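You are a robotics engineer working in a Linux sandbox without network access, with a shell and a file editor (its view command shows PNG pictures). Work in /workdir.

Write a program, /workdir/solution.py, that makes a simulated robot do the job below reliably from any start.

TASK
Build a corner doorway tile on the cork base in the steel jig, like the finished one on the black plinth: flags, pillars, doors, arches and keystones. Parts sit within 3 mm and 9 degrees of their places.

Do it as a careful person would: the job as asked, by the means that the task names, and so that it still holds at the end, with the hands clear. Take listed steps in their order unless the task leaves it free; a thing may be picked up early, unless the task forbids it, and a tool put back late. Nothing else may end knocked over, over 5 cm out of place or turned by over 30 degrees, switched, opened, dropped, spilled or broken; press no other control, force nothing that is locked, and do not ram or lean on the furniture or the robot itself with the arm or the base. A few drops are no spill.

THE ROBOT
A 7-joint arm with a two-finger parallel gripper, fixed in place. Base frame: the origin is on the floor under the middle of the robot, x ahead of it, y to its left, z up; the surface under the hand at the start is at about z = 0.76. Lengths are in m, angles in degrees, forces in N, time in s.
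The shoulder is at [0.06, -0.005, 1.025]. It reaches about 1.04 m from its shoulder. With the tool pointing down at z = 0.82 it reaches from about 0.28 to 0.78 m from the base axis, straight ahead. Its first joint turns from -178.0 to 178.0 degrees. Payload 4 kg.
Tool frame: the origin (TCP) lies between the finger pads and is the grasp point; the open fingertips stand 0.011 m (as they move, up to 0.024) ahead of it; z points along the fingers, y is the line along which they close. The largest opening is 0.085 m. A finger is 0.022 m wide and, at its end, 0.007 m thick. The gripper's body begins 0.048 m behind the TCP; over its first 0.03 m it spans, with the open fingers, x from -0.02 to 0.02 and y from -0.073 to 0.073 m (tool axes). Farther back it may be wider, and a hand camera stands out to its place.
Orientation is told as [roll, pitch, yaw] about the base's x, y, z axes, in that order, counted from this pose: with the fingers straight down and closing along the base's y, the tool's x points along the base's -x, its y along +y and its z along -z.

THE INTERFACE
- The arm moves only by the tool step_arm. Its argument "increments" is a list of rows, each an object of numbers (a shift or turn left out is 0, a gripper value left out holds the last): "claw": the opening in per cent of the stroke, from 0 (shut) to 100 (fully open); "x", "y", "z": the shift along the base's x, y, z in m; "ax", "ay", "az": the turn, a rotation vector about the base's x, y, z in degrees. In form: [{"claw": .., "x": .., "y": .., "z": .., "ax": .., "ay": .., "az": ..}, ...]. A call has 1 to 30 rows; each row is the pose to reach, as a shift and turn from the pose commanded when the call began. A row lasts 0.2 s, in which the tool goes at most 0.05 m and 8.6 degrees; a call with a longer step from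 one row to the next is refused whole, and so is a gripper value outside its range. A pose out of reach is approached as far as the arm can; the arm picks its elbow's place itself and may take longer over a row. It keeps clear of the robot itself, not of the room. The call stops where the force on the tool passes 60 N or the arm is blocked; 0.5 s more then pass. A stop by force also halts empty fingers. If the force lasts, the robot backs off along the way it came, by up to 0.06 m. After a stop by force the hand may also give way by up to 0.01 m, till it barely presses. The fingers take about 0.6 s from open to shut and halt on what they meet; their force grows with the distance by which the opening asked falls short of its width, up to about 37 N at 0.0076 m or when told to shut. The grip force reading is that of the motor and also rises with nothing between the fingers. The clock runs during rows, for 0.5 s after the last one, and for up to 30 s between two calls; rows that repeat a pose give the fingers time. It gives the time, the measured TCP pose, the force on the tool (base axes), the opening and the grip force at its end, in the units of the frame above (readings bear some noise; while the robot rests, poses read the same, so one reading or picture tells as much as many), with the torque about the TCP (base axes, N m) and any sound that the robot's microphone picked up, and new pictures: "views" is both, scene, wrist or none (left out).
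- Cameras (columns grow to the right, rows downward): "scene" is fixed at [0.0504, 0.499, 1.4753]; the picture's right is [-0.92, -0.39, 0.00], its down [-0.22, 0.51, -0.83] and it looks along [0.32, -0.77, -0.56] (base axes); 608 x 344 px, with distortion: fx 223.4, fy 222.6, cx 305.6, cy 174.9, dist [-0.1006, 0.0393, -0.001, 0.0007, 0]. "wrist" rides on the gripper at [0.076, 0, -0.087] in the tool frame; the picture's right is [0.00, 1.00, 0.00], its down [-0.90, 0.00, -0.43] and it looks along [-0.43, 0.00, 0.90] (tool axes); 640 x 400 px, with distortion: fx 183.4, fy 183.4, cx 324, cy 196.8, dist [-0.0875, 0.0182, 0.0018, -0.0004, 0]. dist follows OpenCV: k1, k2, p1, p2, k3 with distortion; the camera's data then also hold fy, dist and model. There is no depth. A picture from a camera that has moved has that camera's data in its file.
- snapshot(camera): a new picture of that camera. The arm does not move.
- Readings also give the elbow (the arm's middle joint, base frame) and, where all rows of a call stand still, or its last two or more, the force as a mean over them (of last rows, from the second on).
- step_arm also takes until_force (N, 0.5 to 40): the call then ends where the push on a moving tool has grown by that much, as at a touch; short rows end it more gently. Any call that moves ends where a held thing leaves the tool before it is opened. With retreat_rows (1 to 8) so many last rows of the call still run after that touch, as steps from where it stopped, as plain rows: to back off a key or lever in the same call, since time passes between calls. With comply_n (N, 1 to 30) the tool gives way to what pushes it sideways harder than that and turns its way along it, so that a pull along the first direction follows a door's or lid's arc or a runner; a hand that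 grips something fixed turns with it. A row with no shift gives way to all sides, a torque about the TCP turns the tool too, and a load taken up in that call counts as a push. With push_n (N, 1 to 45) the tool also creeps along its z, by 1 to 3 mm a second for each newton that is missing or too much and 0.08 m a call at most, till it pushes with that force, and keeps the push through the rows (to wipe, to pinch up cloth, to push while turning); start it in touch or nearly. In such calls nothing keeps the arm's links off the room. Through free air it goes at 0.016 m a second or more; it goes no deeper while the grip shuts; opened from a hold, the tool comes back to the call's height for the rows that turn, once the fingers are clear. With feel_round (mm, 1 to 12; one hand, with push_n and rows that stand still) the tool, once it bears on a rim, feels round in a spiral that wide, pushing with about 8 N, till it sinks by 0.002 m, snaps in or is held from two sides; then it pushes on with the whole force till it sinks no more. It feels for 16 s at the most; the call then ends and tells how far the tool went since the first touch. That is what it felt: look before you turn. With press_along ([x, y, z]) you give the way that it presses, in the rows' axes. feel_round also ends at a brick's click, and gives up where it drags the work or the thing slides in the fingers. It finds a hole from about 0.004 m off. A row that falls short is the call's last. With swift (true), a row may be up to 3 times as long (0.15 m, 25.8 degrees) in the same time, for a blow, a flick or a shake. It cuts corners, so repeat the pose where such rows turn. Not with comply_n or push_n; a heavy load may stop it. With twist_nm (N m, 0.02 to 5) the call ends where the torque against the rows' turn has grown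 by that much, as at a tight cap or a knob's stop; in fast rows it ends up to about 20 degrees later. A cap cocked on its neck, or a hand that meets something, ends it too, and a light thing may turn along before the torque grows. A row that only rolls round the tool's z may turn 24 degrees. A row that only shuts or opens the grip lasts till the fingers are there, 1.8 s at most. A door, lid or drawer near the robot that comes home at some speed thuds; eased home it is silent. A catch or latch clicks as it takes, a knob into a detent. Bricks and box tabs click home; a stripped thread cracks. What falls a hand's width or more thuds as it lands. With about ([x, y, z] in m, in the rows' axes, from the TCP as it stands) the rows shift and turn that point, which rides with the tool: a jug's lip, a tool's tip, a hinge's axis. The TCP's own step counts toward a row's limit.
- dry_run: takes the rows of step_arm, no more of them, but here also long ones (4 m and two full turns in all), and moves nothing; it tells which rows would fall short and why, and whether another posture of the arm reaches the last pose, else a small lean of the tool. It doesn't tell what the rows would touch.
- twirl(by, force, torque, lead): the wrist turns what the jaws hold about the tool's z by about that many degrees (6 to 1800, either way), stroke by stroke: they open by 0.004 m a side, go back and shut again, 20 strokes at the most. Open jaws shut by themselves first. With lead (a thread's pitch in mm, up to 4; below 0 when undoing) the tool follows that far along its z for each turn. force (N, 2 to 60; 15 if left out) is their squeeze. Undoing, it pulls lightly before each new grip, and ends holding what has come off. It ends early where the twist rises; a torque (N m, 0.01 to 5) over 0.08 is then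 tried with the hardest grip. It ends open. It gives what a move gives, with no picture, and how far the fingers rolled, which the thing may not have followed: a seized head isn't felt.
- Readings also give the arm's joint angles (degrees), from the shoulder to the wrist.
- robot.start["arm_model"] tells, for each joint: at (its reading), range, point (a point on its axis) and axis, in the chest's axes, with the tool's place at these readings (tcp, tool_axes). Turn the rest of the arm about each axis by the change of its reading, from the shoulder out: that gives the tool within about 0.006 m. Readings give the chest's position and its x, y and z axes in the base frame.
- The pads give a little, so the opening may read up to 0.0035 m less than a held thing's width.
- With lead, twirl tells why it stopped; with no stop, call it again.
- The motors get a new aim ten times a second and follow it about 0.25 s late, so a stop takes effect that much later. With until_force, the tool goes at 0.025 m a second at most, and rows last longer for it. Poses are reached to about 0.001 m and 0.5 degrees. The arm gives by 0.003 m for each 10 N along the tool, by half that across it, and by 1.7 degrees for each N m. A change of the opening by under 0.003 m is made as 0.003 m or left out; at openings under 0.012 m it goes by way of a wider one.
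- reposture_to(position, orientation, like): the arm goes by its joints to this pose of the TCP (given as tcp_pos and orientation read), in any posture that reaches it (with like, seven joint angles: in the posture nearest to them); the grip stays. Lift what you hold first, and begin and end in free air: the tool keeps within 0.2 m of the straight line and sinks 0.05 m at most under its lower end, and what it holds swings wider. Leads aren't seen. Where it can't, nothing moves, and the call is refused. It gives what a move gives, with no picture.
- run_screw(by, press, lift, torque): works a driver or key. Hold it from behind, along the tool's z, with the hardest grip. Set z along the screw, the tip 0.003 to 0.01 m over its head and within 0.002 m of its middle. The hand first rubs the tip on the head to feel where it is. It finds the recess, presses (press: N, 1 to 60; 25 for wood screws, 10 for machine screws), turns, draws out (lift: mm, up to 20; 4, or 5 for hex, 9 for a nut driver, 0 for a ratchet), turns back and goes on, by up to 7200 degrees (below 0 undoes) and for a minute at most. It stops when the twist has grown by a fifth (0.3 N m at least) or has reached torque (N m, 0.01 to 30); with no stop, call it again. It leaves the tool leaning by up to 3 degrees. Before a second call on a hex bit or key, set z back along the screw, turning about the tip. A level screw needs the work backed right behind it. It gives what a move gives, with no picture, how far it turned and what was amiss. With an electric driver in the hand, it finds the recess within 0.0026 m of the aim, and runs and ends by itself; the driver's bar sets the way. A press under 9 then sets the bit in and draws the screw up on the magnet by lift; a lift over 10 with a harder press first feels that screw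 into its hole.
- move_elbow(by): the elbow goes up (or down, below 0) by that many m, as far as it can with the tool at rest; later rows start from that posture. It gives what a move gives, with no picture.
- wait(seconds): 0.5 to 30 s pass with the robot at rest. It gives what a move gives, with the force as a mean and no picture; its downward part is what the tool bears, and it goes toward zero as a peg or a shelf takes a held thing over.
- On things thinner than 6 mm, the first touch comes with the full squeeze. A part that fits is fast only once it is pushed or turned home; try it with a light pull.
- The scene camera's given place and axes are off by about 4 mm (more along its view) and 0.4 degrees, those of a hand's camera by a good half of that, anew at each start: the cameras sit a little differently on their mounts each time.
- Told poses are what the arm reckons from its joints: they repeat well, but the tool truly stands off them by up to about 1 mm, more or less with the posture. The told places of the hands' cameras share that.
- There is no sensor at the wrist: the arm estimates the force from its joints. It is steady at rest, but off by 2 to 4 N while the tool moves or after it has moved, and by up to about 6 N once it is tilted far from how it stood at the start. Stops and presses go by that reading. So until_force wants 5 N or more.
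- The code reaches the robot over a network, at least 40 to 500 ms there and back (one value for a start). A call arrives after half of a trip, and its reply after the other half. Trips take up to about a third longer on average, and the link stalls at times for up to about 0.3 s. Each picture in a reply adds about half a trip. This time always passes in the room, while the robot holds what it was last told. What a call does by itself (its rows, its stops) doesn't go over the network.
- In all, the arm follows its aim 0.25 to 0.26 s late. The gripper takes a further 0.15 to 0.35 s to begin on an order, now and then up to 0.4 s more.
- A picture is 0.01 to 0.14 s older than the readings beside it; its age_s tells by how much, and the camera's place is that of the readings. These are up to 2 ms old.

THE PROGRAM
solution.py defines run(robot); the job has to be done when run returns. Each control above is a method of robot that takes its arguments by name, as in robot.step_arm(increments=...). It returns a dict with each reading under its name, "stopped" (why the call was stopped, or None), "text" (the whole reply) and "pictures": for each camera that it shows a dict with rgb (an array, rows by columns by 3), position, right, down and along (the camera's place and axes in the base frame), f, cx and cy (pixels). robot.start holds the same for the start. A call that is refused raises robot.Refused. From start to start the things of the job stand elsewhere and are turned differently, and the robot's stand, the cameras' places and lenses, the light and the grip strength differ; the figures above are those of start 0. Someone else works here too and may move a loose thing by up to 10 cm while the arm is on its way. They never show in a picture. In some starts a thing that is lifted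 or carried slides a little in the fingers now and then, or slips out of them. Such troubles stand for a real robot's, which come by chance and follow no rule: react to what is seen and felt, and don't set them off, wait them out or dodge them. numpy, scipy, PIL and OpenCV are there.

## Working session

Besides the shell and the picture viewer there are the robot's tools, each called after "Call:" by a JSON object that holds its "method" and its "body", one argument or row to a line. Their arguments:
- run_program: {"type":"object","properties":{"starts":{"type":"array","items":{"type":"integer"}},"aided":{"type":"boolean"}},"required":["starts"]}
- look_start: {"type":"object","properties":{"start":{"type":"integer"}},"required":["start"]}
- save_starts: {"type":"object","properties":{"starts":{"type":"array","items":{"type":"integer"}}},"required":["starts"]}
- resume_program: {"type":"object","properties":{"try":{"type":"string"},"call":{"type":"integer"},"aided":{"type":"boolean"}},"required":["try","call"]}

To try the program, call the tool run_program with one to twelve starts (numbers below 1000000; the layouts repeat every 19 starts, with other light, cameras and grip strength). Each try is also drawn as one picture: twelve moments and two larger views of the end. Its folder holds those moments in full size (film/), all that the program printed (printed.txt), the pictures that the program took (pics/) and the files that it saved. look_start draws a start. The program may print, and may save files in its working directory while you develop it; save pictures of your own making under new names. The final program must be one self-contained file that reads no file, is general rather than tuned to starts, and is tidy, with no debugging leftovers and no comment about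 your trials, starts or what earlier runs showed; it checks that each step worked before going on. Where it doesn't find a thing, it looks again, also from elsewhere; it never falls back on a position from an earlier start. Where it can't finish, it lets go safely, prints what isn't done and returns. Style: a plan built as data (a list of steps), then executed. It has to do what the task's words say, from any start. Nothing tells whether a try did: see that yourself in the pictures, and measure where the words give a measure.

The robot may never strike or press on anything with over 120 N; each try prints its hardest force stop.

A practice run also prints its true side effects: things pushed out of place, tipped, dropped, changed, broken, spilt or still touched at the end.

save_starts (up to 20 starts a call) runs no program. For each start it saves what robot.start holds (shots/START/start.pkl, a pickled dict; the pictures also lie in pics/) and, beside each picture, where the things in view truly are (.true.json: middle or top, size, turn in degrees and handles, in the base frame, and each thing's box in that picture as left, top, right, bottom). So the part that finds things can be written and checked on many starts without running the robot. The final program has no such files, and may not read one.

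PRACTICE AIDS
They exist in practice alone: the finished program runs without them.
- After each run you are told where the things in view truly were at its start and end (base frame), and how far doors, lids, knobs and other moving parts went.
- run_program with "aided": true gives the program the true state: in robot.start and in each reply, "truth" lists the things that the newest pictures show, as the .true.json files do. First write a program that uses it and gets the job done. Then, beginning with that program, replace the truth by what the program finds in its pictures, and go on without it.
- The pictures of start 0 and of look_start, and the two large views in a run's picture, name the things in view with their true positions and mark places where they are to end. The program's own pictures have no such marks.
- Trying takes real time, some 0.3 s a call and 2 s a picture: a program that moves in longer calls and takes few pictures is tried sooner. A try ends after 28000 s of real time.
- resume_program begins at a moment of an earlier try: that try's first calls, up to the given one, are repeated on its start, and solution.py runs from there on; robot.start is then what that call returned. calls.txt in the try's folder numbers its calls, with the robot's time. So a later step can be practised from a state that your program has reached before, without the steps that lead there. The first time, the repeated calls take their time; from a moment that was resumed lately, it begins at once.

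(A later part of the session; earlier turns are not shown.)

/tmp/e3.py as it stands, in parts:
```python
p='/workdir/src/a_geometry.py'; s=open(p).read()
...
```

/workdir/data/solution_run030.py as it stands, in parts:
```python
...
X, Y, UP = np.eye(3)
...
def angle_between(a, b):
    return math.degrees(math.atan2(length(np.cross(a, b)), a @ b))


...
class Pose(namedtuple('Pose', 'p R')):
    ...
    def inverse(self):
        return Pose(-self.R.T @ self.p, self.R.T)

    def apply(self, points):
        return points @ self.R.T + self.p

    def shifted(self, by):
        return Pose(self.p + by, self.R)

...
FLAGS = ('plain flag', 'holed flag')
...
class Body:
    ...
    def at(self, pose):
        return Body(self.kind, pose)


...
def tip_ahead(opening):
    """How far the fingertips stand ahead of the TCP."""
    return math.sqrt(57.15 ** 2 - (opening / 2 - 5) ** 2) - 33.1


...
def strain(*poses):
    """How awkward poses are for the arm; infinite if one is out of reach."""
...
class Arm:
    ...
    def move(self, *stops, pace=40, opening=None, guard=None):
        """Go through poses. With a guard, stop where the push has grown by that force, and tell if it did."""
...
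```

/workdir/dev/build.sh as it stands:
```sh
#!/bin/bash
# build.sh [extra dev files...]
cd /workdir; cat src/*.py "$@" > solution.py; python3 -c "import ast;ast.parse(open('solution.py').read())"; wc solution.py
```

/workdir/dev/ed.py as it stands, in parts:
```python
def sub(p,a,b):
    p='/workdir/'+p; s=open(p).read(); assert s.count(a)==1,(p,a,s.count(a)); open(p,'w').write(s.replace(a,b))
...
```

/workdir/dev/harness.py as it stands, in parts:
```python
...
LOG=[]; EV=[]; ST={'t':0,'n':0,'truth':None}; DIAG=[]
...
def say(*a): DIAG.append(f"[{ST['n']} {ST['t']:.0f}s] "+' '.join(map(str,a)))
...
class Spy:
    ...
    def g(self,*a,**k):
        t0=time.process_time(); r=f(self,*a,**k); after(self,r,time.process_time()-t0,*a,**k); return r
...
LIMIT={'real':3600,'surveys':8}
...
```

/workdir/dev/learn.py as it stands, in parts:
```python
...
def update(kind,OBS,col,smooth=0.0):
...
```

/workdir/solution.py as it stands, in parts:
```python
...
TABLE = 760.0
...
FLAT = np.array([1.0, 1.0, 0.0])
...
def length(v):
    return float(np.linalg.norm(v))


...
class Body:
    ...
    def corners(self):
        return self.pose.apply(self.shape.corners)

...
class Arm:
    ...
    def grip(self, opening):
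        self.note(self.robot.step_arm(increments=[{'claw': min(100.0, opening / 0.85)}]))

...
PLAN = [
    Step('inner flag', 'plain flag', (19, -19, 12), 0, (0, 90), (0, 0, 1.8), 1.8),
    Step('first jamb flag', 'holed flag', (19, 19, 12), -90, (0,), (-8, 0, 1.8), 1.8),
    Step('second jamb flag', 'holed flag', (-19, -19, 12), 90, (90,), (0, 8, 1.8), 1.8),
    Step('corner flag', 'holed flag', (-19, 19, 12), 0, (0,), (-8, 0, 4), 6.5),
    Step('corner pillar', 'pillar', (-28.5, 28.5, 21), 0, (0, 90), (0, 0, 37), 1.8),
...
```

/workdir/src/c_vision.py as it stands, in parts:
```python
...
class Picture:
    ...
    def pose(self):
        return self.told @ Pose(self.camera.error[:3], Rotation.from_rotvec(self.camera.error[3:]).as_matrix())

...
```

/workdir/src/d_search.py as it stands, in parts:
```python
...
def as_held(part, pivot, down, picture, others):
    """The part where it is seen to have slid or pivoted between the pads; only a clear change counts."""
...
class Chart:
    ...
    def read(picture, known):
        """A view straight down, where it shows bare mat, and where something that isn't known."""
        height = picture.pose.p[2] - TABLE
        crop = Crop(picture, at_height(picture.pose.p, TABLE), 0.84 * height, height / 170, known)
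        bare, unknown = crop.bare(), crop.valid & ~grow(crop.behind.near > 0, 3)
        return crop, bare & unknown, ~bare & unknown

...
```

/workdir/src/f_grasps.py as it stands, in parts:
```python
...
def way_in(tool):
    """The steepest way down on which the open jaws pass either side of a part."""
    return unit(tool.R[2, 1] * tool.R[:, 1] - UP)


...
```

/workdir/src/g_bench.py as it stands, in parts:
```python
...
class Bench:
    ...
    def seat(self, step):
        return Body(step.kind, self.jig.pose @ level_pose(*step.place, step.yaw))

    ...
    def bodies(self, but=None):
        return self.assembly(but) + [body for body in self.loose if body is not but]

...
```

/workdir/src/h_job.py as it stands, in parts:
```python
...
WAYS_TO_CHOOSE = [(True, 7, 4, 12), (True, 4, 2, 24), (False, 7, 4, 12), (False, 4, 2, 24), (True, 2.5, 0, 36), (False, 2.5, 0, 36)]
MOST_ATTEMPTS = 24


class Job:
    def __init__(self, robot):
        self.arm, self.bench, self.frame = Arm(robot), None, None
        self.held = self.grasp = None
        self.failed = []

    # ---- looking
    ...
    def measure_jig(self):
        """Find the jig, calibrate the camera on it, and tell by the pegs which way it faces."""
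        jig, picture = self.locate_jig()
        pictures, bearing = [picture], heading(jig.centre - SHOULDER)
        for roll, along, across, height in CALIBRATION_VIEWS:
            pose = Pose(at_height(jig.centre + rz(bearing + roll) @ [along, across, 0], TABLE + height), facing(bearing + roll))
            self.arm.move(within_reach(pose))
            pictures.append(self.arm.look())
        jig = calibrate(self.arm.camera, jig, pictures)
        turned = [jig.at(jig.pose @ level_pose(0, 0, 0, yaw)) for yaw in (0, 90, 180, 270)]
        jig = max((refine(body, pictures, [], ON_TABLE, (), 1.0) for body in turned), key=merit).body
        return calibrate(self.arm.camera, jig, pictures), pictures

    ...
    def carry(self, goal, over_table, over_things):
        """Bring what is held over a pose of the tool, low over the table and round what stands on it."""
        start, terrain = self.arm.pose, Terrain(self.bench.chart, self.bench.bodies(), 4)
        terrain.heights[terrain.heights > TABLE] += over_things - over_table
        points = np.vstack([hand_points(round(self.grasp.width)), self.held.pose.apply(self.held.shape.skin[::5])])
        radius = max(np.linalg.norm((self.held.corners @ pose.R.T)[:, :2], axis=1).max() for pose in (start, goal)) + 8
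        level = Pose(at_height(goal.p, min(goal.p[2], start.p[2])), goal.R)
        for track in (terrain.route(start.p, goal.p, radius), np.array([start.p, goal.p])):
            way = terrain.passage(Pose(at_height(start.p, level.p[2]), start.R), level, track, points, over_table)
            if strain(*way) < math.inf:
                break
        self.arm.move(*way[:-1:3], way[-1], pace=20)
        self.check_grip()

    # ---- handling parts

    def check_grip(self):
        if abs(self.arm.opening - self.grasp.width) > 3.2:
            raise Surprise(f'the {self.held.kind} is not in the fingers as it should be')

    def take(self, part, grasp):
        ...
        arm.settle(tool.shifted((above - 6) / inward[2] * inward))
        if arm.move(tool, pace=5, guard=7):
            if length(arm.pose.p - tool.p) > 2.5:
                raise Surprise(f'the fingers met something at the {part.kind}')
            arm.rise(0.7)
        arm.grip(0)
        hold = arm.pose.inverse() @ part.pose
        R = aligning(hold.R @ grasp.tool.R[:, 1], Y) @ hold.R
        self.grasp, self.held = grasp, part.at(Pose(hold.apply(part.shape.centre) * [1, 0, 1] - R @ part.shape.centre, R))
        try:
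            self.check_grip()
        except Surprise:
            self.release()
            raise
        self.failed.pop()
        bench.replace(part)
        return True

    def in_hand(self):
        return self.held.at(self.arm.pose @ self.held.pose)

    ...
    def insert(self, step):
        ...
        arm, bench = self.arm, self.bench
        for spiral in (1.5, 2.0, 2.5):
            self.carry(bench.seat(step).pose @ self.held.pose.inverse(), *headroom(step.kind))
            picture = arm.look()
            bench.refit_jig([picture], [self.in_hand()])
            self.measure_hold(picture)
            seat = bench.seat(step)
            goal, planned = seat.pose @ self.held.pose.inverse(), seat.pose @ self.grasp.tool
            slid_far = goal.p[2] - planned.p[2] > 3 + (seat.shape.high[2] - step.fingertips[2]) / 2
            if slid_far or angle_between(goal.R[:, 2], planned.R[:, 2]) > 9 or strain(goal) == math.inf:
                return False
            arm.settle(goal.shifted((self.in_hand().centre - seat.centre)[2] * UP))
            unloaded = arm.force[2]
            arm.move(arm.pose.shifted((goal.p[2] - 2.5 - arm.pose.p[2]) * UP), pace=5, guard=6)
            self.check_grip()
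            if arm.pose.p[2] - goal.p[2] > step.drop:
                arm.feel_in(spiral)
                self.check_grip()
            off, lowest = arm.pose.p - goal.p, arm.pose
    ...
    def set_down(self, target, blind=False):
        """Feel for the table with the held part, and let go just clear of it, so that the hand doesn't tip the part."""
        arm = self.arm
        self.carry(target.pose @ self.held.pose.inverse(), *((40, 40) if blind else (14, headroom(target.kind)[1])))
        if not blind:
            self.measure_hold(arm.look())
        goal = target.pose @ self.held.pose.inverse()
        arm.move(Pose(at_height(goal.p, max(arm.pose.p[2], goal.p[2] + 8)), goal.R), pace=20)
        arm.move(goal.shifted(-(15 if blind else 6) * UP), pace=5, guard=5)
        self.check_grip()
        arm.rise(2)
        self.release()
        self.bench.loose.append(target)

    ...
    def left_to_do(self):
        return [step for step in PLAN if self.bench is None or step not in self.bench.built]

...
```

```bash
cd /workdir; cp -r src src_bak7; cat dev/ed.py; python3 - <<'E'
exec(open('/workdir/dev/ed.py').read())
sub(H,'''MOST_ATTEMPTS = 24
''','''MOST_ATTEMPTS = 24
MOST_SLIDE = 7
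''')
sub(H,'''        self.held = self.grasp = None
        self.failed = []
''','''        self.held = self.grasp = None
        self.slide, self.failed = 0.0, []
''')
sub(H,'''        self.grasp, self.held = grasp, part.at(Pose(hold.apply(part.shape.centre) * [1, 0, 1] - R @ part.shape.centre, R))
''','''        self.held = part.at(Pose(hold.apply(part.shape.centre) * [1, 0, 1] - R @ part.shape.centre, R))
        self.grasp, self.slide = grasp, 0.0
''')
sub(H,'''        self.check_grip()
        tool = self.arm.pose
        pivot = tool.apply(UP * (tip_ahead(self.grasp.width) - (3 if self.held.kind in FLAGS else 10)))
        part = as_held(self.in_hand(), pivot, way_in(tool), picture, self.bench.bodies())
        self.held = part.at(tool.inverse() @ part.pose)
''','''        """See how the part lies in the fingers. Once it has slid far, one view no longer tells how it leans."""
        self.check_grip()
        tool, before, down = self.arm.pose, self.in_hand(), way_in(self.arm.pose)
        pivot = tool.apply(UP * (tip_ahead(self.grasp.width) - (3 if self.held.kind in FLAGS else 10)))
        seen = as_held(before, pivot, down, picture, self.bench.bodies()).pose
        further = ((seen @ before.pose.inverse()).apply(pivot) - pivot) @ down
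        self.slide += further
        self.held = before.at(tool.inverse() @ (before.pose.shifted(further * down) if self.slide > MOST_SLIDE else seen))
''')
sub(H,'''            slid_far = goal.p[2] - planned.p[2] > 3 + (seat.shape.high[2] - step.fingertips[2]) / 2
            if slid_far or angle_between(goal.R[:, 2], planned.R[:, 2]) > 9 or strain(goal) == math.inf:
''','''            if self.slide > MOST_SLIDE or angle_between(goal.R[:, 2], planned.R[:, 2]) > 9 or strain(goal) == math.inf:
''')
sub(H,'''        arm.move(goal.shifted(-(15 if blind else 6) * UP), pace=5, guard=5)
''','''        arm.move(goal.shifted(-((15 if blind else 6) + abs(self.slide)) * UP), pace=5, guard=5)
''')
E
grep -n "slide" src/h_job.py; grep -h "hold CHANGED" runs/03[12]_*/diag.txt runs/02[345]_*/diag.txt | cut -c1-140 | awk '{print}' | sort -k5 | head -90
```

```text
def sub(p,a,b):
    p='/workdir/'+p; s=open(p).read(); assert s.count(a)==1,(p,a,s.count(a)); open(p,'w').write(s.replace(a,b))
def between(p,a,b,new):
    p='/workdir/'+p; s=open(p).read(); i=s.index(a); j=s.index(b,i) if b else len(s); open(p,'w').write(s[:i]+new+s[j:])
A,B,C,D,E,F,G,H=('src/'+n+'.py' for n in 'a_geometry b_shapes c_vision d_search e_arm f_grasps g_bench h_job'.split())
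21:        self.slide, self.failed = 0.0, []
215:        self.grasp, self.slide = grasp, 0.0
235:        self.slide += further
236:        self.held = before.at(tool.inverse() @ (before.pose.shifted(further * down) if self.slide > MOST_SLIDE else seen))
258:            if self.slide > MOST_SLIDE or angle_between(goal.R[:, 2], planned.R[:, 2]) > 9 or strain(goal) == math.inf:
311:        arm.move(goal.shifted(-((15 if blind else 6) + abs(self.slide)) * UP), pace=5, guard=5)
[119 236s]   hold CHANGED [ 0.  -1.4] 0.5 to seat [131.8   9.9   3.5] truth d [ 0.2  1.7 -0.1] yaw -0.1 tilt 0
[361 652s]   hold CHANGED [ 0.1 -1. ] 0.2 to seat [ 0.1  0.1 45. ] truth d [ 0.2  1.4 -0.2] yaw 0.3 tilt 1
[63 123s]   hold CHANGED [ 0.1 -1.6] 1.7 to seat [ 1.1 -0.4 17.9] truth d [-0.1 -0.7  0. ] yaw -0.4 tilt 0
[65 121s]   hold CHANGED [ 0.1 -1.7] 1.2 to seat [-0.1 -0.1 17.6] truth d [-0.3  0.3 -0.5] yaw -0.0 tilt 0
[62 125s]   hold CHANGED [ 0.1 -1.9] 2.2 to seat [-0.1  0.2 18.4] truth d [-0.4  1.2 -1.8] yaw -0.1 tilt 0
[149 290s]   hold CHANGED [ 0.2 -0.8] 2.9 to seat [-0.3  0.7 33.7] truth d [0.4 1.  0.3] yaw -0.0 tilt 0
[88 153s]   hold CHANGED [ 0.2 -0.9] 3.0 to seat [ 0.3  0.3 33.9] truth d [ 0.8 -0.2 -0.4] yaw 0.3 tilt 0
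[183 376s]   hold CHANGED [ 0.2 -1.9] 0.2 to seat [-0.1 -0.1 40.9] truth d [-0.1  0.5 -1.6] yaw -0.8 tilt 0
[440 769s]   hold CHANGED [ 0.3 -0.8] 1.1 to seat [ 0.3 -0.2 54.2] truth d [-0.2 -0.5  0.4] yaw 0.2 tilt 0
[87 192s]   hold CHANGED [ 0.3 -1. ] 4.3 to seat [ 0.7  0.7 33.9] truth d [-0.4 -0.4 -0.2] yaw -0.3 tilt 0
[89 176s]   hold CHANGED [ 0.3 -1.3] 3.0 to seat [-0.6  0.2 33.6] truth d [-1.4  0.1  0.5] yaw -0.1 tilt 0
[89 186s]   hold CHANGED [ 0.3 -1.3] 3.1 to seat [-0.   0.1 34.6] truth d [ 0.1 -0.7 -0.4] yaw -0.5 tilt 1
[173 330s]   hold CHANGED [ 0.3 -1.5] 3.1 to seat [ 0.4  0.3 33.7] truth d [-0.7  0.6 -0.6] yaw -0.1 tilt 1
[84 150s]   hold CHANGED [ 0.3 -1.6] 3.5 to seat [ 1.   0.3 34.6] truth d [ 0.6  1.2 -0.9] yaw -0.1 tilt 1
[62 125s]   hold CHANGED [ 0.3 -2.2] 3.2 to seat [ 0.9 -1.6 26.9] truth d [ 1.1  1.1 -1.7] yaw -0.2 tilt 0
[329 561s]   hold CHANGED [ 0.4 -1.3] 1.5 to seat [ 0.6  0.4 45.2] truth d [-0.3  1.6 -0.8] yaw 0.3 tilt 0
[293 598s]   hold CHANGED [ 0.4 20.6] 0.5 to seat [ 0.2 -0.1 10.4] truth d [-0.5  0.7  1.9] yaw -0.0 tilt 6
[399 766s]   hold CHANGED [ 0.5 -1.4] 1.7 to seat [ 1.1 -0.3 46.3] truth d [-0.8  0.5 -0.9] yaw -0.1 tilt 1
[347 576s]   hold CHANGED [ 0.5 -1.4] 1.8 to seat [-0.6 -0.7 31.3] truth d [ 0.6  0.2 -0.2] yaw -179.3 tilt 0
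[519 883s]   hold CHANGED [ 0.6 -1.4] 2.4 to seat [-0.  -0.4 29.6] truth d [-0.5 -0.5 -0.2] yaw -179.8 tilt 1
[375 610s]   hold CHANGED [ 0.8 -1.8] 3.1 to seat [-109.7 -111.1  -68.4] truth d [ 0.9 -0.2 -1.4] yaw -179.3 tilt 0
[158 285s]   hold CHANGED [ 0.9 -2.6] -0.4 to seat [130.8  49.2  41.7] truth d [-0.   0.9 -1.9] yaw -1.0 tilt 0
[269 451s]   hold CHANGED [ 0.9 19.9] 1.6 to seat [ 0.4  0.6 10.5] truth d [ 0.9 -0.7  4.2] yaw -0.1 tilt 4
[207 386s]   hold CHANGED [ 1.  20.9] 0.9 to seat [1.  0.7 9.4] truth d [-2.3 -0.4  1.7] yaw -0.1 tilt 2
[652 1163s]   hold CHANGED [ 1.6 -3. ] 0.3 to seat [149.9 118.8 -66.5] truth d [-0.2  0.1 -2.2] yaw -0.1 tilt 1
[530 880s]   hold CHANGED [ 1.8 -0.9] 0.3 to seat [  9.6 189.3  -1.7] truth d [-0.   0.2 -1.5] yaw 179.8 tilt 0
[409 673s]   hold CHANGED [ 1.9 -0.2] 0.9 to seat [151.1  31.1  -2. ] truth d [-0.   0.7 -0.9] yaw 0.0 tilt 0
[263 500s]   hold CHANGED [ 2.3 22.2] 4.3 to seat [ 0.4 -0.9  7.8] truth d [-1.2 -0.   3.9] yaw -0.4 tilt 1
[915 1746s]   hold CHANGED [ 2.6 -3.2] -4.6 to seat [-194.1 -176.7  -48.6] truth d [ 2.3  1.9 -3.3] yaw -0.1 tilt 1
[393 673s]   hold CHANGED [ 3.1 15.7] 8.8 to seat [ 0.8  0.7 21.6] truth d [0.4 0.3 0.4] yaw -0.2 tilt 9
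[680 1195s]   hold CHANGED [-0.1  1.5] 0.1 to seat [ 0.5 -0.2 43.3] truth d [ 2.3  3.7 -5.5] yaw 1.8 tilt 10
[319 531s]   hold CHANGED [-0.1 18.1] -0.5 to seat [-0.4 -0.5 26.2] truth d [ 0.5 -0.4  0.7] yaw 0.3 tilt 0
[192 377s]   hold CHANGED [-0.3  1.4] -0.0 to seat [ 50.  119.4  -7.9] truth d [ 0.4 -0.9  1.3] yaw 0.0 tilt 0
[214 383s]   hold CHANGED [-0.3  1.4] -0.6 to seat [-0.4 -0.4 28.1] truth d [-0.4 -0.6  0.9] yaw -0.3 tilt 0
[286 609s]   hold CHANGED [-0.3  1.6] -0.5 to seat [-0.6 -1.3 27.3] truth d [ 0.4 -0.3  2. ] yaw -0.7 tilt 0
[472 766s]   hold CHANGED [-0.3  1.7] -0.2 to seat [121.7  59.1 -71.2] truth d [ 0.6 -0.5  2.2] yaw 0.9 tilt 1
[264 461s]   hold CHANGED [-0.3  2.5] -0.9 to seat [ 0.8 -0.6 35.1] truth d [ 0.3 -0.9  1.2] yaw 0.0 tilt 0
[143 312s]   hold CHANGED [-0.3 -1. ] -0.8 to seat [ 60.7 116.6   3.5] truth d [-0.2  0.6  0.1] yaw 0.0 tilt 0
[207 437s]   hold CHANGED [-0.3 -1.2] -0.9 to seat [-326.  -179.9    3.3] truth d [ 0.3  0.  -0. ] yaw -0.2 tilt 1
[243 409s]   hold CHANGED [-0.4  1.3] -0.4 to seat [ 0.5  0.2 28.4] truth d [ 0.1 -1.6  2.2] yaw -0.0 tilt 0
[302 537s]   hold CHANGED [-0.4  1.5] -0.7 to seat [ 0.2 -0.  27.7] truth d [-0.3 -1.2  1.6] yaw 0.1 tilt 0
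[258 562s]   hold CHANGED [-0.4  2.4] -0.7 to seat [ 0.   0.  26.8] truth d [-0.4  0.1  1.4] yaw -0.0 tilt 1
[182 331s]   hold CHANGED [-0.4  2.4] 0.1 to seat [ 49.5 119.   -8.9] truth d [-0.3  0.3  2.5] yaw -0.6 tilt 0
[294 607s]   hold CHANGED [-0.5  1.5] -0.8 to seat [-0.4  0.3 28.8] truth d [-0.8 -1.5  1.5] yaw -0.0 tilt 0
[179 286s]   hold CHANGED [-0.5  1.7] -4.0 to seat [-1.   0.5 31.3] truth d [0.3 1.5 1.9] yaw -0.2 tilt 1
[290 548s]   hold CHANGED [-0.5  7.2] -0.6 to seat [-0.3 -0.3 86.3] truth d [0.5 0.9 3. ] yaw 179.9 tilt 1
[201 412s]   hold CHANGED [-0.5 -0.7] 0.1 to seat [-138.    48.7    4. ] truth d [-0.4 -1.2  0.1] yaw -0.0 tilt 0
[254 418s]   hold CHANGED [-0.5 -0.8] -0.8 to seat [ 0.4 -0.6 33.5] truth d [-0.4  0.4  0.7] yaw -0.3 tilt 0
[171 301s]   hold CHANGED [-0.6  1. ] -0.8 to seat [-0.1  0.5 38. ] truth d [-0.5 -0.8  1.6] yaw -0.0 tilt 0
[207 324s]   hold CHANGED [-0.6  1.2] -0.6 to seat [-0.3 -0.5 28.5] truth d [-1.1  0.3  1.3] yaw 0.3 tilt 0
[425 704s]   hold CHANGED [-0.6  1.4] -1.1 to seat [-1.1 -0.3 28.3] truth d [-0.4  1.1  2. ] yaw 0.1 tilt 1
[358 693s]   hold CHANGED [-0.6 -0.9] -0.1 to seat [-1.7 -0.5 29.8] truth d [-0.2 -0.  -0.7] yaw -0.9 tilt 0
[567 1209s]   hold CHANGED [-0.6 20.6] -2.6 to seat [ 0.1  0.9 32.9] truth d [ 0.3 -0.8  3.5] yaw 0.3 tilt 5
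[596 1302s]   hold CHANGED [-0.7  0.3] -0.2 to seat [ 39.5 159.6  -5.9] truth d [-1.2  0.   0.5] yaw -179.8 tilt 0
[229 382s]   hold CHANGED [-0.8  1.6] -0.8 to seat [ 0.1  0.3 29.4] truth d [ 0.2  0.  -0.2] yaw -0.0 tilt 1
[492 932s]   hold CHANGED [-0.8 -0.4] -1.1 to seat [121.4  90.1 -68.1] truth d [0.5 0.9 0. ] yaw 180.0 tilt 0
[382 799s]   hold CHANGED [-0.8 -0.7] -1.1 to seat [ 1.1  0.4 28.9] truth d [-0.2  0.6 -0.7] yaw -0.3 tilt 0
[431 715s]   hold CHANGED [-0.8 -0.9] -3.4 to seat [-0.1  1.3 30.4] truth d [ 0.1  0.  -0.1] yaw -1.1 tilt 1
[212 349s]   hold CHANGED [-0.8 -1. ] 0.3 to seat [190.5 108.6   4.4] truth d [ 0.9  0.7 -0.2] yaw -0.8 tilt 0
[332 573s]   hold CHANGED [-0.8 19.4] -2.5 to seat [ 0.2 -0.1 18.4] truth d [ 1.7 -0.6  2.6] yaw -0.0 tilt 3
[207 424s]   hold CHANGED [-0.9 -1.8] -2.6 to seat [ 0.4  0.8 39.6] truth d [-0.6 -1.  -1.6] yaw 0.1 tilt 0
[243 409s]   hold CHANGED [-1.   0.4] -2.8 to seat [ 0.6 -0.2 37. ] truth d [-0.3 -0.7 -0.1] yaw 0.9 tilt 1
[237 449s]   hold CHANGED [-1.   4.1] -1.0 to seat [-0.1 -0.5 26. ] truth d [ 0.9 -1.4  2.2] yaw -0.6 tilt 1
[215 382s]   hold CHANGED [-1.  -0.2] -2.8 to seat [ 0.6 -0.3 37.7] truth d [-0.6  1.4 -0.3] yaw -0.7 tilt 1
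[364 651s]   hold CHANGED [-1.  -0.4] -4.1 to seat [-0.3  0.1 29. ] truth d [-0.  -0.4 -0.1] yaw -0.4 tilt 0
[387 700s]   hold CHANGED [-1.  -0.5] -3.9 to seat [-1.3  0.1 29.4] truth d [0.2 0.5 0.3] yaw -0.0 tilt 0
[291 488s]   hold CHANGED [-1.1  0.4] -3.5 to seat [ 0.3 -0.6 44.2] truth d [-0.6  0.  -0.1] yaw 0.3 tilt 2
[190 368s]   hold CHANGED [-1.1  1.8] -2.0 to seat [-0.   0.1 28.7] truth d [ 1.3 -1.1  1.9] yaw -0.1 tilt 0
[274 486s]   hold CHANGED [-1.1  4.4] 0.2 to seat [-0.4 -0.  34.1] truth d [-0.5 -0.6  2.2] yaw 0.2 tilt 0
[385 812s]   hold CHANGED [-1.1 -0.5] -4.7 to seat [-0.4  0.5 30.6] truth d [ 0.8 -0.4  0.5] yaw -0.6 tilt 1
[321 615s]   hold CHANGED [-1.1 -2. ] -1.9 to seat [ 0.6 -0.6 31. ] truth d [ 0.5  1.6 -1.8] yaw -0.8 tilt 0
[192 370s]   hold CHANGED [-1.2  1.7] -1.0 to seat [ 0.8  0.7 34.6] truth d [-0.3  1.1  0.2] yaw -0.3 tilt 0
[349 618s]   hold CHANGED [-1.3  2. ] -5.3 to seat [ 0.   0.6 26.5] truth d [-1.9  0.2  2.7] yaw 179.9 tilt 0
[160 326s]   hold CHANGED [-1.3 14.3] -31.1 to seat [-104.8   17.5    1.6] truth d [-7.6 -3.1  2.6] yaw 4.2 tilt 102
[608 1288s]   hold CHANGED [-1.4  2.2] -5.8 to seat [ 1.5  0.4 26.7] truth d [-1.4 -0.9  2.9] yaw -179.9 tilt 0
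[452 855s]   hold CHANGED [-1.4 -0. ] -5.9 to seat [ 0.2 -0.3 28.6] truth d [0.3 0.3 0.9] yaw -0.8 tilt 1
[581 1004s]   hold CHANGED [-1.4 -0.4] -5.6 to seat [ 0.3  1.1 28.7] truth d [-0.  -1.   0.3] yaw -0.3 tilt 1
[209 465s]   hold CHANGED [-1.8  1.2] -1.6 to seat [ 0.2  0.2 27.8] truth d [-0.5  0.4  1.9] yaw -0.3 tilt 0
[242 463s]   hold CHANGED [-1.8 -2.1] -3.2 to seat [ 0.  -0.8 30.9] truth d [ 1.4  0.1 -1.9] yaw -0.5 tilt 0
[226 403s]   hold CHANGED [-11.3   0.5] -16.1 to seat [175.7  26.9  -6.5] truth d [-5.6 -2.2 -7.2] yaw 0.1 tilt 11
[510 960s]   hold CHANGED [-2.2  0.3] -8.8 to seat [-0.5  0.1 28.9] truth d [ 0.3 -0.2  2. ] yaw 0.6 tilt 0
[529 1101s]   hold CHANGED [-2.2  2.8] -3.6 to seat [-105.4  -65.3  -58.7] truth d [1.  1.5 4.6] yaw -0.3 tilt 1
[672 1170s]   hold CHANGED [-2.2 14.3] -7.1 to seat [-0.9  0.6 31.8] truth d [ 3.8  8.9 -8.1] yaw 4.3 tilt 31
[276 499s]   hold CHANGED [-20.3  21.3] -21.5 to seat [-6.3  0.5  5.5] truth d [19.2  1.4 -2.4] yaw 0.1 tilt 8
[201 358s]   hold CHANGED [-3.2 18.7] -3.4 to seat [ 1.8  5.3 11.9] truth d [-0.6 -0.   0.4] yaw 0.7 tilt 3
[266 456s]   hold CHANGED [-5.9 22.2] -16.6 to seat [ 1.5  0.1 13.8] truth d [10.5  0.2  6.1] yaw 0.9 tilt 1
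[315 521s]   hold CHANGED [0.1 1. ] 0.3 to seat [-1.3 -0.4 43.7] truth d [-0.3 -0.8  1.8] yaw 0.3 tilt 0
[359 585s]   hold CHANGED [0.1 1.1] 0.2 to seat [-0.2  0.4 44.5] truth d [-1.2  0.8  1.5] yaw -0.0 tilt 0
[166 324s]   hold CHANGED [0.1 1.4] 0.1 to seat [ 0.1  0.4 27.6] truth d [ 1.4 -0.6  1.7] yaw -0.0 tilt 0
[291 525s]   hold CHANGED [0.1 1.4] 0.5 to seat [-0.1  0.2 43.6] truth d [-0.4 -0.9  1.2] yaw -0.1 tilt 1
```

```bash
cd /workdir; sed -i 's/^MOST_SLIDE = 7/MOST_SLIDE = 8/' src/h_job.py; cat > dev/slides.py <<'E'

# ======== dev: make tall parts sit lower in the fingers on purpose
LIMIT.update(surveys=12,real=4200)
_carry=Job.carry
def carry(job,goal,*margins):
    if 'rng' not in ST:
        ST['rng']=np.random.default_rng(int(abs(LOG[0][2]['tcp_pos'][0]*1e4)+abs(LOG[0][2]['pictures']['wrist']['f']*100)))
        ST['slides']={4,5,6,9,10}
    k=PLAN.index(job.left_to_do()[0]); g=ST['rng']; arm=job.arm
    if k in ST['slides'] and job.in_hand().corners[:,2].min()<TABLE+2 and job.in_hand().tilt<3 and length((goal.p-job.bench.jig.centre)[:2])<60:
        ST['slides'].remove(k); up,side=g.uniform(9,18),g.uniform(-10,10)
        arm.grip(job.grasp.width+5); arm.move(arm.pose.shifted(up*way_in(arm.pose)*-1+side*arm.pose.R[:,0]*FLAT),pace=10); arm.grip(0)
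        say(f'SLIDE {job.held.kind} {up:.1f} {side:.1f}')
    return _carry(job,goal,*margins)
Job.carry=carry
E
dev/build.sh dev/harness.py dev/slides.py; python3 -c "import runpy;runpy.run_path('solution.py')"
```

```text
  1985  11230 108510 solution.py
```

Call:
{"method": "run_program", "body": {
  "starts": [442,443,444,445,446,450],
  "aided": true
}}

```text
start 442: the program ran to its end; ended at 1759 s after 963 calls; force stops 0; side effects: none; picture: runs/033_start442/film.png
truly, at the start (base frame, m): holed floor flag middle [0.457, -0.651, 0.764], turned -7.0 degrees; holed floor flag middle [0.361, -0.643, 0.764], turned -161.0 degrees; holed floor flag middle [0.382, -0.435, 0.764], turned -99.0 degrees; plain floor flag middle [0.424, -0.56, 0.764], turned -107.0 degrees; corner pillar middle [0.01, -0.405, 0.798], turned -155.0 degrees; door jamb middle [-0.101, -0.361, 0.788], turned -178.0 degrees; door jamb middle [0.122, -0.375, 0.788], turned -70.0 degrees; plank door middle [0.046, -0.51, 0.795], turned 144.0 degrees; plank door middle [0.071, -0.477, 0.795], turned 144.0 degrees; stone arch middle [0.231, -0.401, 0.774], turned 163.0 degrees; stone arch middle [0.07, -0.378, 0.774], turned -102.0 degrees; ochre keystone middle [0.16, -0.414, 0.768], turned 76.0 degrees; ochre keystone middle [0.478, -0.592, 0.768], turned -136.0 degrees; slotted parts holder middle [0.058, -0.494, 0.769], turned 144.0 degrees; single doorway tile middle [-0.075, -0.63, 0.789], turned 180.0 degrees; steel tile jig middle [0.27, -0.525, 0.777], turned 180.0 degrees
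truly, at the end (base frame, m): holed floor flag middle [0.289, -0.544, 0.776], turned 179.0 degrees; holed floor flag middle [0.289, -0.506, 0.776], turned -90.0 degrees; holed floor flag middle [0.251, -0.544, 0.776], turned 90.0 degrees; plain floor flag middle [0.251, -0.506, 0.776], turned -180.0 degrees; corner pillar middle [0.298, -0.553, 0.819], turned -180.0 degrees; door jamb middle [0.299, -0.497, 0.809], turned 90.0 degrees; door jamb middle [0.241, -0.553, 0.809], turned -180.0 degrees; plank door middle [0.027, -0.523, 0.795], turned 107.0 degrees; plank door middle [0.067, -0.53, 0.795], turned 107.0 degrees; stone arch middle [0.231, -0.401, 0.774], turned 163.0 degrees; stone arch middle [0.07, -0.378, 0.774], turned -102.0 degrees; ochre keystone middle [0.159, -0.421, 0.767], turned 76.0 degrees; ochre keystone middle [0.478, -0.592, 0.768], turned -136.0 degrees; slotted parts holder middle [0.045, -0.519, 0.769], turned 107.0 degrees; single doorway tile middle [-0.075, -0.63, 0.789], turned 180.0 degrees; steel tile jig middle [0.27, -0.525, 0.777], turned -180.0 degrees
[87] first jamb flag: stopped in row 8: the held thing left the tool; the commanded pose is now the measured one
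[88] first jamb flag: the holed flag is not in the fingers as it should be
[266] regrasp corner pillar
[280] corner pillar: the pillar is not where it was
[384] regrasp first jamb
[440] regrasp second jamb
[491] first door: the door is not in the fingers as it should be
[537] first door: the door is not where it was
[590] first door: the door is not in the fingers as it should be
[644] first door: the door is not in the fingers as it should be
[696] first door: the door is not in the fingers as it should be
[750] first door: the door is not in the fingers as it should be
[805] first door: the door is not in the fingers as it should be
[856] first door: the door is not in the fingers as it should be
[908] first door: the door is not in the fingers as it should be
[961] first door: the door is not in the fingers as it should be
[962] Stopped: DEV LIMIT.
[963] Not done: first door, second door, first arch, second arch, first keystone, second keystone
calls 963 sim 1759s real 1646s cpu 244s feels 1
TRUTH first door 204.9mm 73 tilt 7; second door 232.0mm 19 tilt 7; first arch 170.0mm 17 tilt 0; second arch 150.8mm 73 tilt 0; first keystone 193.0mm 76 tilt 78; second keystone 194.1mm 14 tilt 78 | peak force 7

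start 443: the program ran to its end; ended at 1197 s after 683 calls; force stops 0; side effects: none; picture: runs/033_start443/film.png
truly, at the start (base frame, m): holed floor flag middle [0.428, -0.386, 0.764], turned -133.0 degrees; holed floor flag middle [0.215, -0.401, 0.764], turned -167.0 degrees; holed floor flag middle [0.28, -0.391, 0.764], turned -123.0 degrees; plain floor flag middle [0.36, -0.408, 0.764], turned -6.0 degrees; corner pillar middle [0.429, -0.562, 0.798], turned 61.0 degrees; door jamb middle [-0.087, -0.406, 0.788], turned 163.0 degrees; door jamb middle [0.358, -0.498, 0.788], turned 129.0 degrees; plank door middle [0.043, -0.55, 0.795], turned 170.0 degrees; plank door middle [0.05, -0.509, 0.795], turned 170.0 degrees; stone arch middle [0.089, -0.437, 0.774], turned -20.0 degrees; stone arch middle [0.105, -0.389, 0.774], turned -177.0 degrees; ochre keystone middle [0.491, -0.504, 0.768], turned 172.0 degrees; ochre keystone middle [0.366, -0.351, 0.768], turned 57.0 degrees; finished sample tile middle [0.575, -0.505, 0.818], turned -180.0 degrees; steel tile jig middle [0.27, -0.525, 0.777], turned -180.0 degrees
truly, at the end (base frame, m): holed floor flag middle [0.288, -0.54, 0.776], turned -178.0 degrees; holed floor flag middle [0.288, -0.502, 0.776], turned -88.0 degrees; holed floor flag middle [0.25, -0.541, 0.776], turned 91.0 degrees; plain floor flag middle [0.25, -0.503, 0.776], turned -179.0 degrees; corner pillar middle [0.298, -0.549, 0.819], turned 179.0 degrees; door jamb middle [0.241, -0.551, 0.809], turned -179.0 degrees; door jamb middle [0.297, -0.492, 0.809], turned 91.0 degrees; plank door middle [0.297, -0.52, 0.811], turned 91.0 degrees; stone arch middle [0.261, -0.55, 0.843], turned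 -180.0 degrees; stone arch middle [0.298, -0.513, 0.843], turned 91.0 degrees; ochre keystone middle [0.298, -0.521, 0.853], turned 91.0 degrees; ochre keystone middle [0.27, -0.55, 0.853], turned 0.0 degrees; steel tile jig middle [0.269, -0.521, 0.777], turned -179.0 degrees; rough plaster cast middle [0.25, -0.66, 0.766], turned -180.0 degrees; slotted parts holder middle [0.047, -0.528, 0.769], turned 170.0 degrees; stirring rod middle [0.175, -0.715, 0.763], turned -90.0 degrees
[195] regrasp corner pillar
[208] corner pillar: the pillar is not where it was
[313] regrasp first jamb
[387] regrasp second jamb
[516] regrasp first arch
[568] regrasp second arch
[683] The tile is built.
calls 683 sim 1197s real 1550s cpu 184s feels 9
TRUTH all seated | peak force 7

start 444: the program ran to its end; ended at 1271 s after 749 calls; force stops 0; side effects: none; picture: runs/033_start444/film.png
truly, at the start (base frame, m): holed floor flag middle [0.33, -0.447, 0.764], turned -155.0 degrees; holed floor flag middle [0.328, -0.615, 0.764], turned -3.0 degrees; holed floor flag middle [0.264, -0.406, 0.764], turned -124.0 degrees; plain floor flag middle [0.403, -0.546, 0.764], turned 152.0 degrees; corner pillar middle [-0.046, -0.59, 0.798], turned 131.0 degrees; door jamb middle [0.404, -0.402, 0.788], turned 106.0 degrees; door jamb middle [0.202, -0.408, 0.788], turned -152.0 degrees; plank door middle [-0.027, -0.509, 0.795], turned 155.0 degrees; plank door middle [-0.009, -0.471, 0.795], turned 155.0 degrees; stone arch middle [0.082, -0.443, 0.774], turned -85.0 degrees; stone arch middle [0.073, -0.522, 0.774], turned -138.0 degrees; ochre keystone middle [0.135, -0.425, 0.768], turned 171.0 degrees; ochre keystone middle [0.447, -0.656, 0.768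], turned -156.0 degrees; steel tile jig middle [0.22, -0.525, 0.777], turned -180.0 degrees; slotted parts holder middle [-0.018, -0.49, 0.769], turned 155.0 degrees; rough plaster cast middle [0.2, -0.66, 0.766], turned -180.0 degrees
truly, at the end (base frame, m): holed floor flag middle [0.237, -0.537, 0.776], turned -179.0 degrees; holed floor flag middle [0.236, -0.499, 0.776], turned -89.0 degrees; holed floor flag middle [0.198, -0.538, 0.776], turned 91.0 degrees; plain floor flag middle [0.197, -0.5, 0.776], turned -179.0 degrees; corner pillar middle [0.246, -0.547, 0.819], turned -178.0 degrees; door jamb middle [0.245, -0.489, 0.809], turned 88.0 degrees; door jamb middle [0.189, -0.547, 0.809], turned -179.0 degrees; plank door middle [0.245, -0.518, 0.811], turned 92.0 degrees; plank door middle [0.217, -0.547, 0.811], turned 180.0 degrees; stone arch middle [0.245, -0.51, 0.843], turned 91.0 degrees; stone arch middle [0.209, -0.547, 0.843], turned -179.0 degrees; ochre keystone middle [0.217, -0.547, 0.853], turned -178.0 degrees; ochre keystone middle [0.246, -0.518, 0.853], turned 91.0 degrees; steel tile jig middle [0.217, -0.518, 0.777], turned -179.0 degrees; rough plaster cast middle [0.2, -0.66, 0.766], turned -180.0 degrees; slotted parts holder middle [-0.018, -0.49, 0.769], turned 155.0 degrees
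[114] second jamb flag: stopped in row 11: the held thing left the tool; the commanded pose is now the measured one
[272] regrasp corner pillar
[322] regrasp first jamb
[399] regrasp second jamb
[495] first arch: stopped in row 5: the held thing left the tool; the commanded pose is now the measured one
[594] regrasp second arch
[608] second arch: the arch is not where it was
[749] The tile is built.
calls 749 sim 1271s real 1531s cpu 192s feels 8
TRUTH all seated | peak force 9

start 445: the program ran to its end; ended at 945 s after 599 calls; force stops 0; side effects: none; picture: runs/033_start445/film.png
truly, at the start (base frame, m): holed floor flag middle [0.611, -0.221, 0.764], turned 152.0 degrees; holed floor flag middle [0.378, -0.452, 0.764], turned -14.0 degrees; holed floor flag middle [0.671, -0.302, 0.764], turned -146.0 degrees; plain floor flag middle [0.52, -0.114, 0.764], turned 92.0 degrees; corner pillar middle [0.218, -0.44, 0.798], turned 53.0 degrees; door jamb middle [0.409, -0.196, 0.788], turned 136.0 degrees; door jamb middle [0.19, -0.396, 0.788], turned 42.0 degrees; plank door middle [0.339, -0.364, 0.795], turned -119.0 degrees; plank door middle [0.302, -0.343, 0.795], turned -119.0 degrees; stone arch middle [0.316, -0.481, 0.774], turned 165.0 degrees; stone arch middle [0.344, -0.233, 0.774], turned -2.0 degrees; ochre keystone middle [0.545, -0.201, 0.768], turned 14.0 degrees; ochre keystone middle [0.409, -0.39, 0.768], turned -164.0 degrees; slotted parts holder middle [0.32, -0.353, 0.769], turned -119.0 degrees
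truly, at the end (base frame, m): holed floor flag middle [0.491, -0.349, 0.776], turned 135.0 degrees; holed floor flag middle [0.491, -0.295, 0.776], turned -45.0 degrees; holed floor flag middle [0.518, -0.322, 0.776], turned -134.0 degrees; plain floor flag middle [0.465, -0.321, 0.776], turned -135.0 degrees; corner pillar middle [0.532, -0.322, 0.819], turned -135.0 degrees; door jamb middle [0.492, -0.362, 0.809], turned -135.0 degrees; door jamb middle [0.492, -0.282, 0.809], turned 135.0 degrees; plank door middle [0.512, -0.342, 0.811], turned -135.0 degrees; plank door middle [0.512, -0.301, 0.811], turned -45.0 degrees; stone arch middle [0.506, -0.296, 0.843], turned 135.0 degrees; stone arch middle [0.506, -0.348, 0.843], turned -135.0 degrees; ochre keystone middle [0.512, -0.302, 0.853], turned -45.0 degrees; ochre keystone middle [0.512, -0.342, 0.853], turned -134.0 degrees; steel tile jig middle [0.491, -0.322, 0.777], turned -135.0 degrees; slotted parts holder middle [0.32, -0.353, 0.769], turned -118.0 degrees; rough plaster cast middle [0.573, -0.431, 0.766], turned -135.0 degrees
[134] second jamb flag: a loose part has moved
[242] regrasp corner pillar
[295] regrasp first jamb
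[342] regrasp second jamb
[447] regrasp first arch
[500] regrasp second arch
[599] The tile is built.
calls 599 sim 945s real 1107s cpu 131s feels 5
TRUTH all seated | peak force 5

start 446: the program ran to its end; ended at 1141 s after 616 calls; force stops 0; side effects: none; picture: runs/033_start446/film.png
truly, at the start (base frame, m): holed floor flag middle [0.322, -0.534, 0.764], turned 78.0 degrees; holed floor flag middle [0.322, -0.455, 0.764], turned -52.0 degrees; holed floor flag middle [0.405, -0.497, 0.764], turned -166.0 degrees; plain floor flag middle [0.433, -0.7, 0.764], turned 142.0 degrees; corner pillar middle [-0.132, -0.501, 0.798], turned -55.0 degrees; door jamb middle [0.395, -0.615, 0.788], turned -80.0 degrees; door jamb middle [0.123, -0.492, 0.788], turned 148.0 degrees; plank door middle [-0.02, -0.569, 0.795], turned 176.0 degrees; plank door middle [-0.016, -0.528, 0.795], turned 176.0 degrees; stone arch middle [0.155, -0.423, 0.774], turned 42.0 degrees; stone arch middle [0.037, -0.452, 0.774], turned -126.0 degrees; ochre keystone middle [0.219, -0.467, 0.768], turned 168.0 degrees; ochre keystone middle [0.317, -0.612, 0.768], turned 50.0 degrees; steel tile jig middle [0.22, -0.575, 0.777], turned -180.0 degrees; slotted parts holder middle [-0.018, -0.549, 0.769], turned 176.0 degrees; rough plaster cast middle [0.2, -0.71, 0.766], turned -180.0 degrees
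truly, at the end (base frame, m): holed floor flag middle [0.202, -0.594, 0.776], turned 91.0 degrees; holed floor flag middle [0.24, -0.555, 0.776], turned -89.0 degrees; holed floor flag middle [0.241, -0.593, 0.776], turned 178.0 degrees; plain floor flag middle [0.202, -0.555, 0.776], turned -179.0 degrees; corner pillar middle [0.25, -0.602, 0.819], turned -179.0 degrees; door jamb middle [0.249, -0.545, 0.809], turned 91.0 degrees; door jamb middle [0.193, -0.603, 0.809], turned -179.0 degrees; plank door middle [0.222, -0.602, 0.811], turned -179.0 degrees; stone arch middle [0.214, -0.603, 0.843], turned -179.0 degrees; stone arch middle [0.25, -0.566, 0.843], turned 91.0 degrees; ochre keystone middle [0.222, -0.603, 0.853], turned -179.0 degrees; ochre keystone middle [0.25, -0.574, 0.853], turned 91.0 degrees; steel tile jig middle [0.221, -0.574, 0.777], turned -179.0 degrees; rough plaster cast middle [0.2, -0.71, 0.766], turned -180.0 degrees; slotted parts holder middle [-0.018, -0.549, 0.769], turned 175.0 degrees; stirring rod middle [0.125, -0.765, 0.763], turned -90.0 degrees
[212] regrasp corner pillar
[260] regrasp first jamb
[314] regrasp second jamb
[422] regrasp first arch
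[497] regrasp second arch
[616] The tile is built.
calls 616 sim 1141s real 1418s cpu 125s feels 7
TRUTH all seated | peak force 12

start 450: the program ran to its end; ended at 971 s after 567 calls; force stops 0; side effects: none; picture: runs/033_start450/film.png
truly, at the start (base frame, m): holed floor flag middle [0.355, -0.527, 0.764], turned 88.0 degrees; holed floor flag middle [0.338, -0.788, 0.764], turned 71.0 degrees; holed floor flag middle [0.224, -0.547, 0.764], turned -56.0 degrees; plain floor flag middle [0.377, -0.616, 0.764], turned -58.0 degrees; corner pillar middle [0.138, -0.578, 0.798], turned -58.0 degrees; door jamb middle [0.362, -0.703, 0.788], turned 145.0 degrees; door jamb middle [0.086, -0.522, 0.788], turned -101.0 degrees; plank door middle [0.073, -0.632, 0.795], turned -169.0 degrees; plank door middle [0.065, -0.59, 0.795], turned -169.0 degrees; stone arch middle [0.285, -0.543, 0.774], turned -87.0 degrees; stone arch middle [-0.011, -0.535, 0.774], turned -99.0 degrees; ochre keystone middle [0.065, -0.707, 0.768], turned 126.0 degrees; ochre keystone middle [0.432, -0.539, 0.768], turned 167.0 degrees; slotted parts holder middle [0.069, -0.611, 0.769], turned -169.0 degrees; single doorway tile middle [-0.125, -0.78, 0.789], turned 180.0 degrees; steel tile jig middle [0.22, -0.675, 0.777], turned 180.0 degrees
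truly, at the end (base frame, m): holed floor flag middle [0.201, -0.694, 0.776], turned 90.0 degrees; holed floor flag middle [0.239, -0.694, 0.776], turned -180.0 degrees; holed floor flag middle [0.239, -0.656, 0.776], turned -89.0 degrees; plain floor flag middle [0.201, -0.656, 0.776], turned -180.0 degrees; corner pillar middle [0.248, -0.704, 0.819], turned -179.0 degrees; door jamb middle [0.248, -0.647, 0.809], turned 90.0 degrees; door jamb middle [0.191, -0.704, 0.809], turned 180.0 degrees; plank door middle [0.219, -0.704, 0.811], turned -180.0 degrees; plank door middle [0.248, -0.676, 0.811], turned -90.0 degrees; stone arch middle [0.248, -0.668, 0.843], turned 90.0 degrees; stone arch middle [0.211, -0.704, 0.843], turned -180.0 degrees; ochre keystone middle [0.219, -0.703, 0.853], turned -179.0 degrees; ochre keystone middle [0.248, -0.676, 0.853], turned 89.0 degrees; steel tile jig middle [0.22, -0.675, 0.777], turned 180.0 degrees; slotted parts holder middle [0.069, -0.61, 0.769], turned -170.0 degrees; rough plaster cast middle [0.2, -0.81, 0.766], turned 180.0 degrees
[194] regrasp corner pillar
[262] regrasp first jamb
[319] regrasp second jamb
[417] regrasp first arch
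[473] regrasp second arch
[567] The tile is built.
calls 567 sim 971s real 1131s cpu 119s feels 5
TRUTH all seated | peak force 9
```

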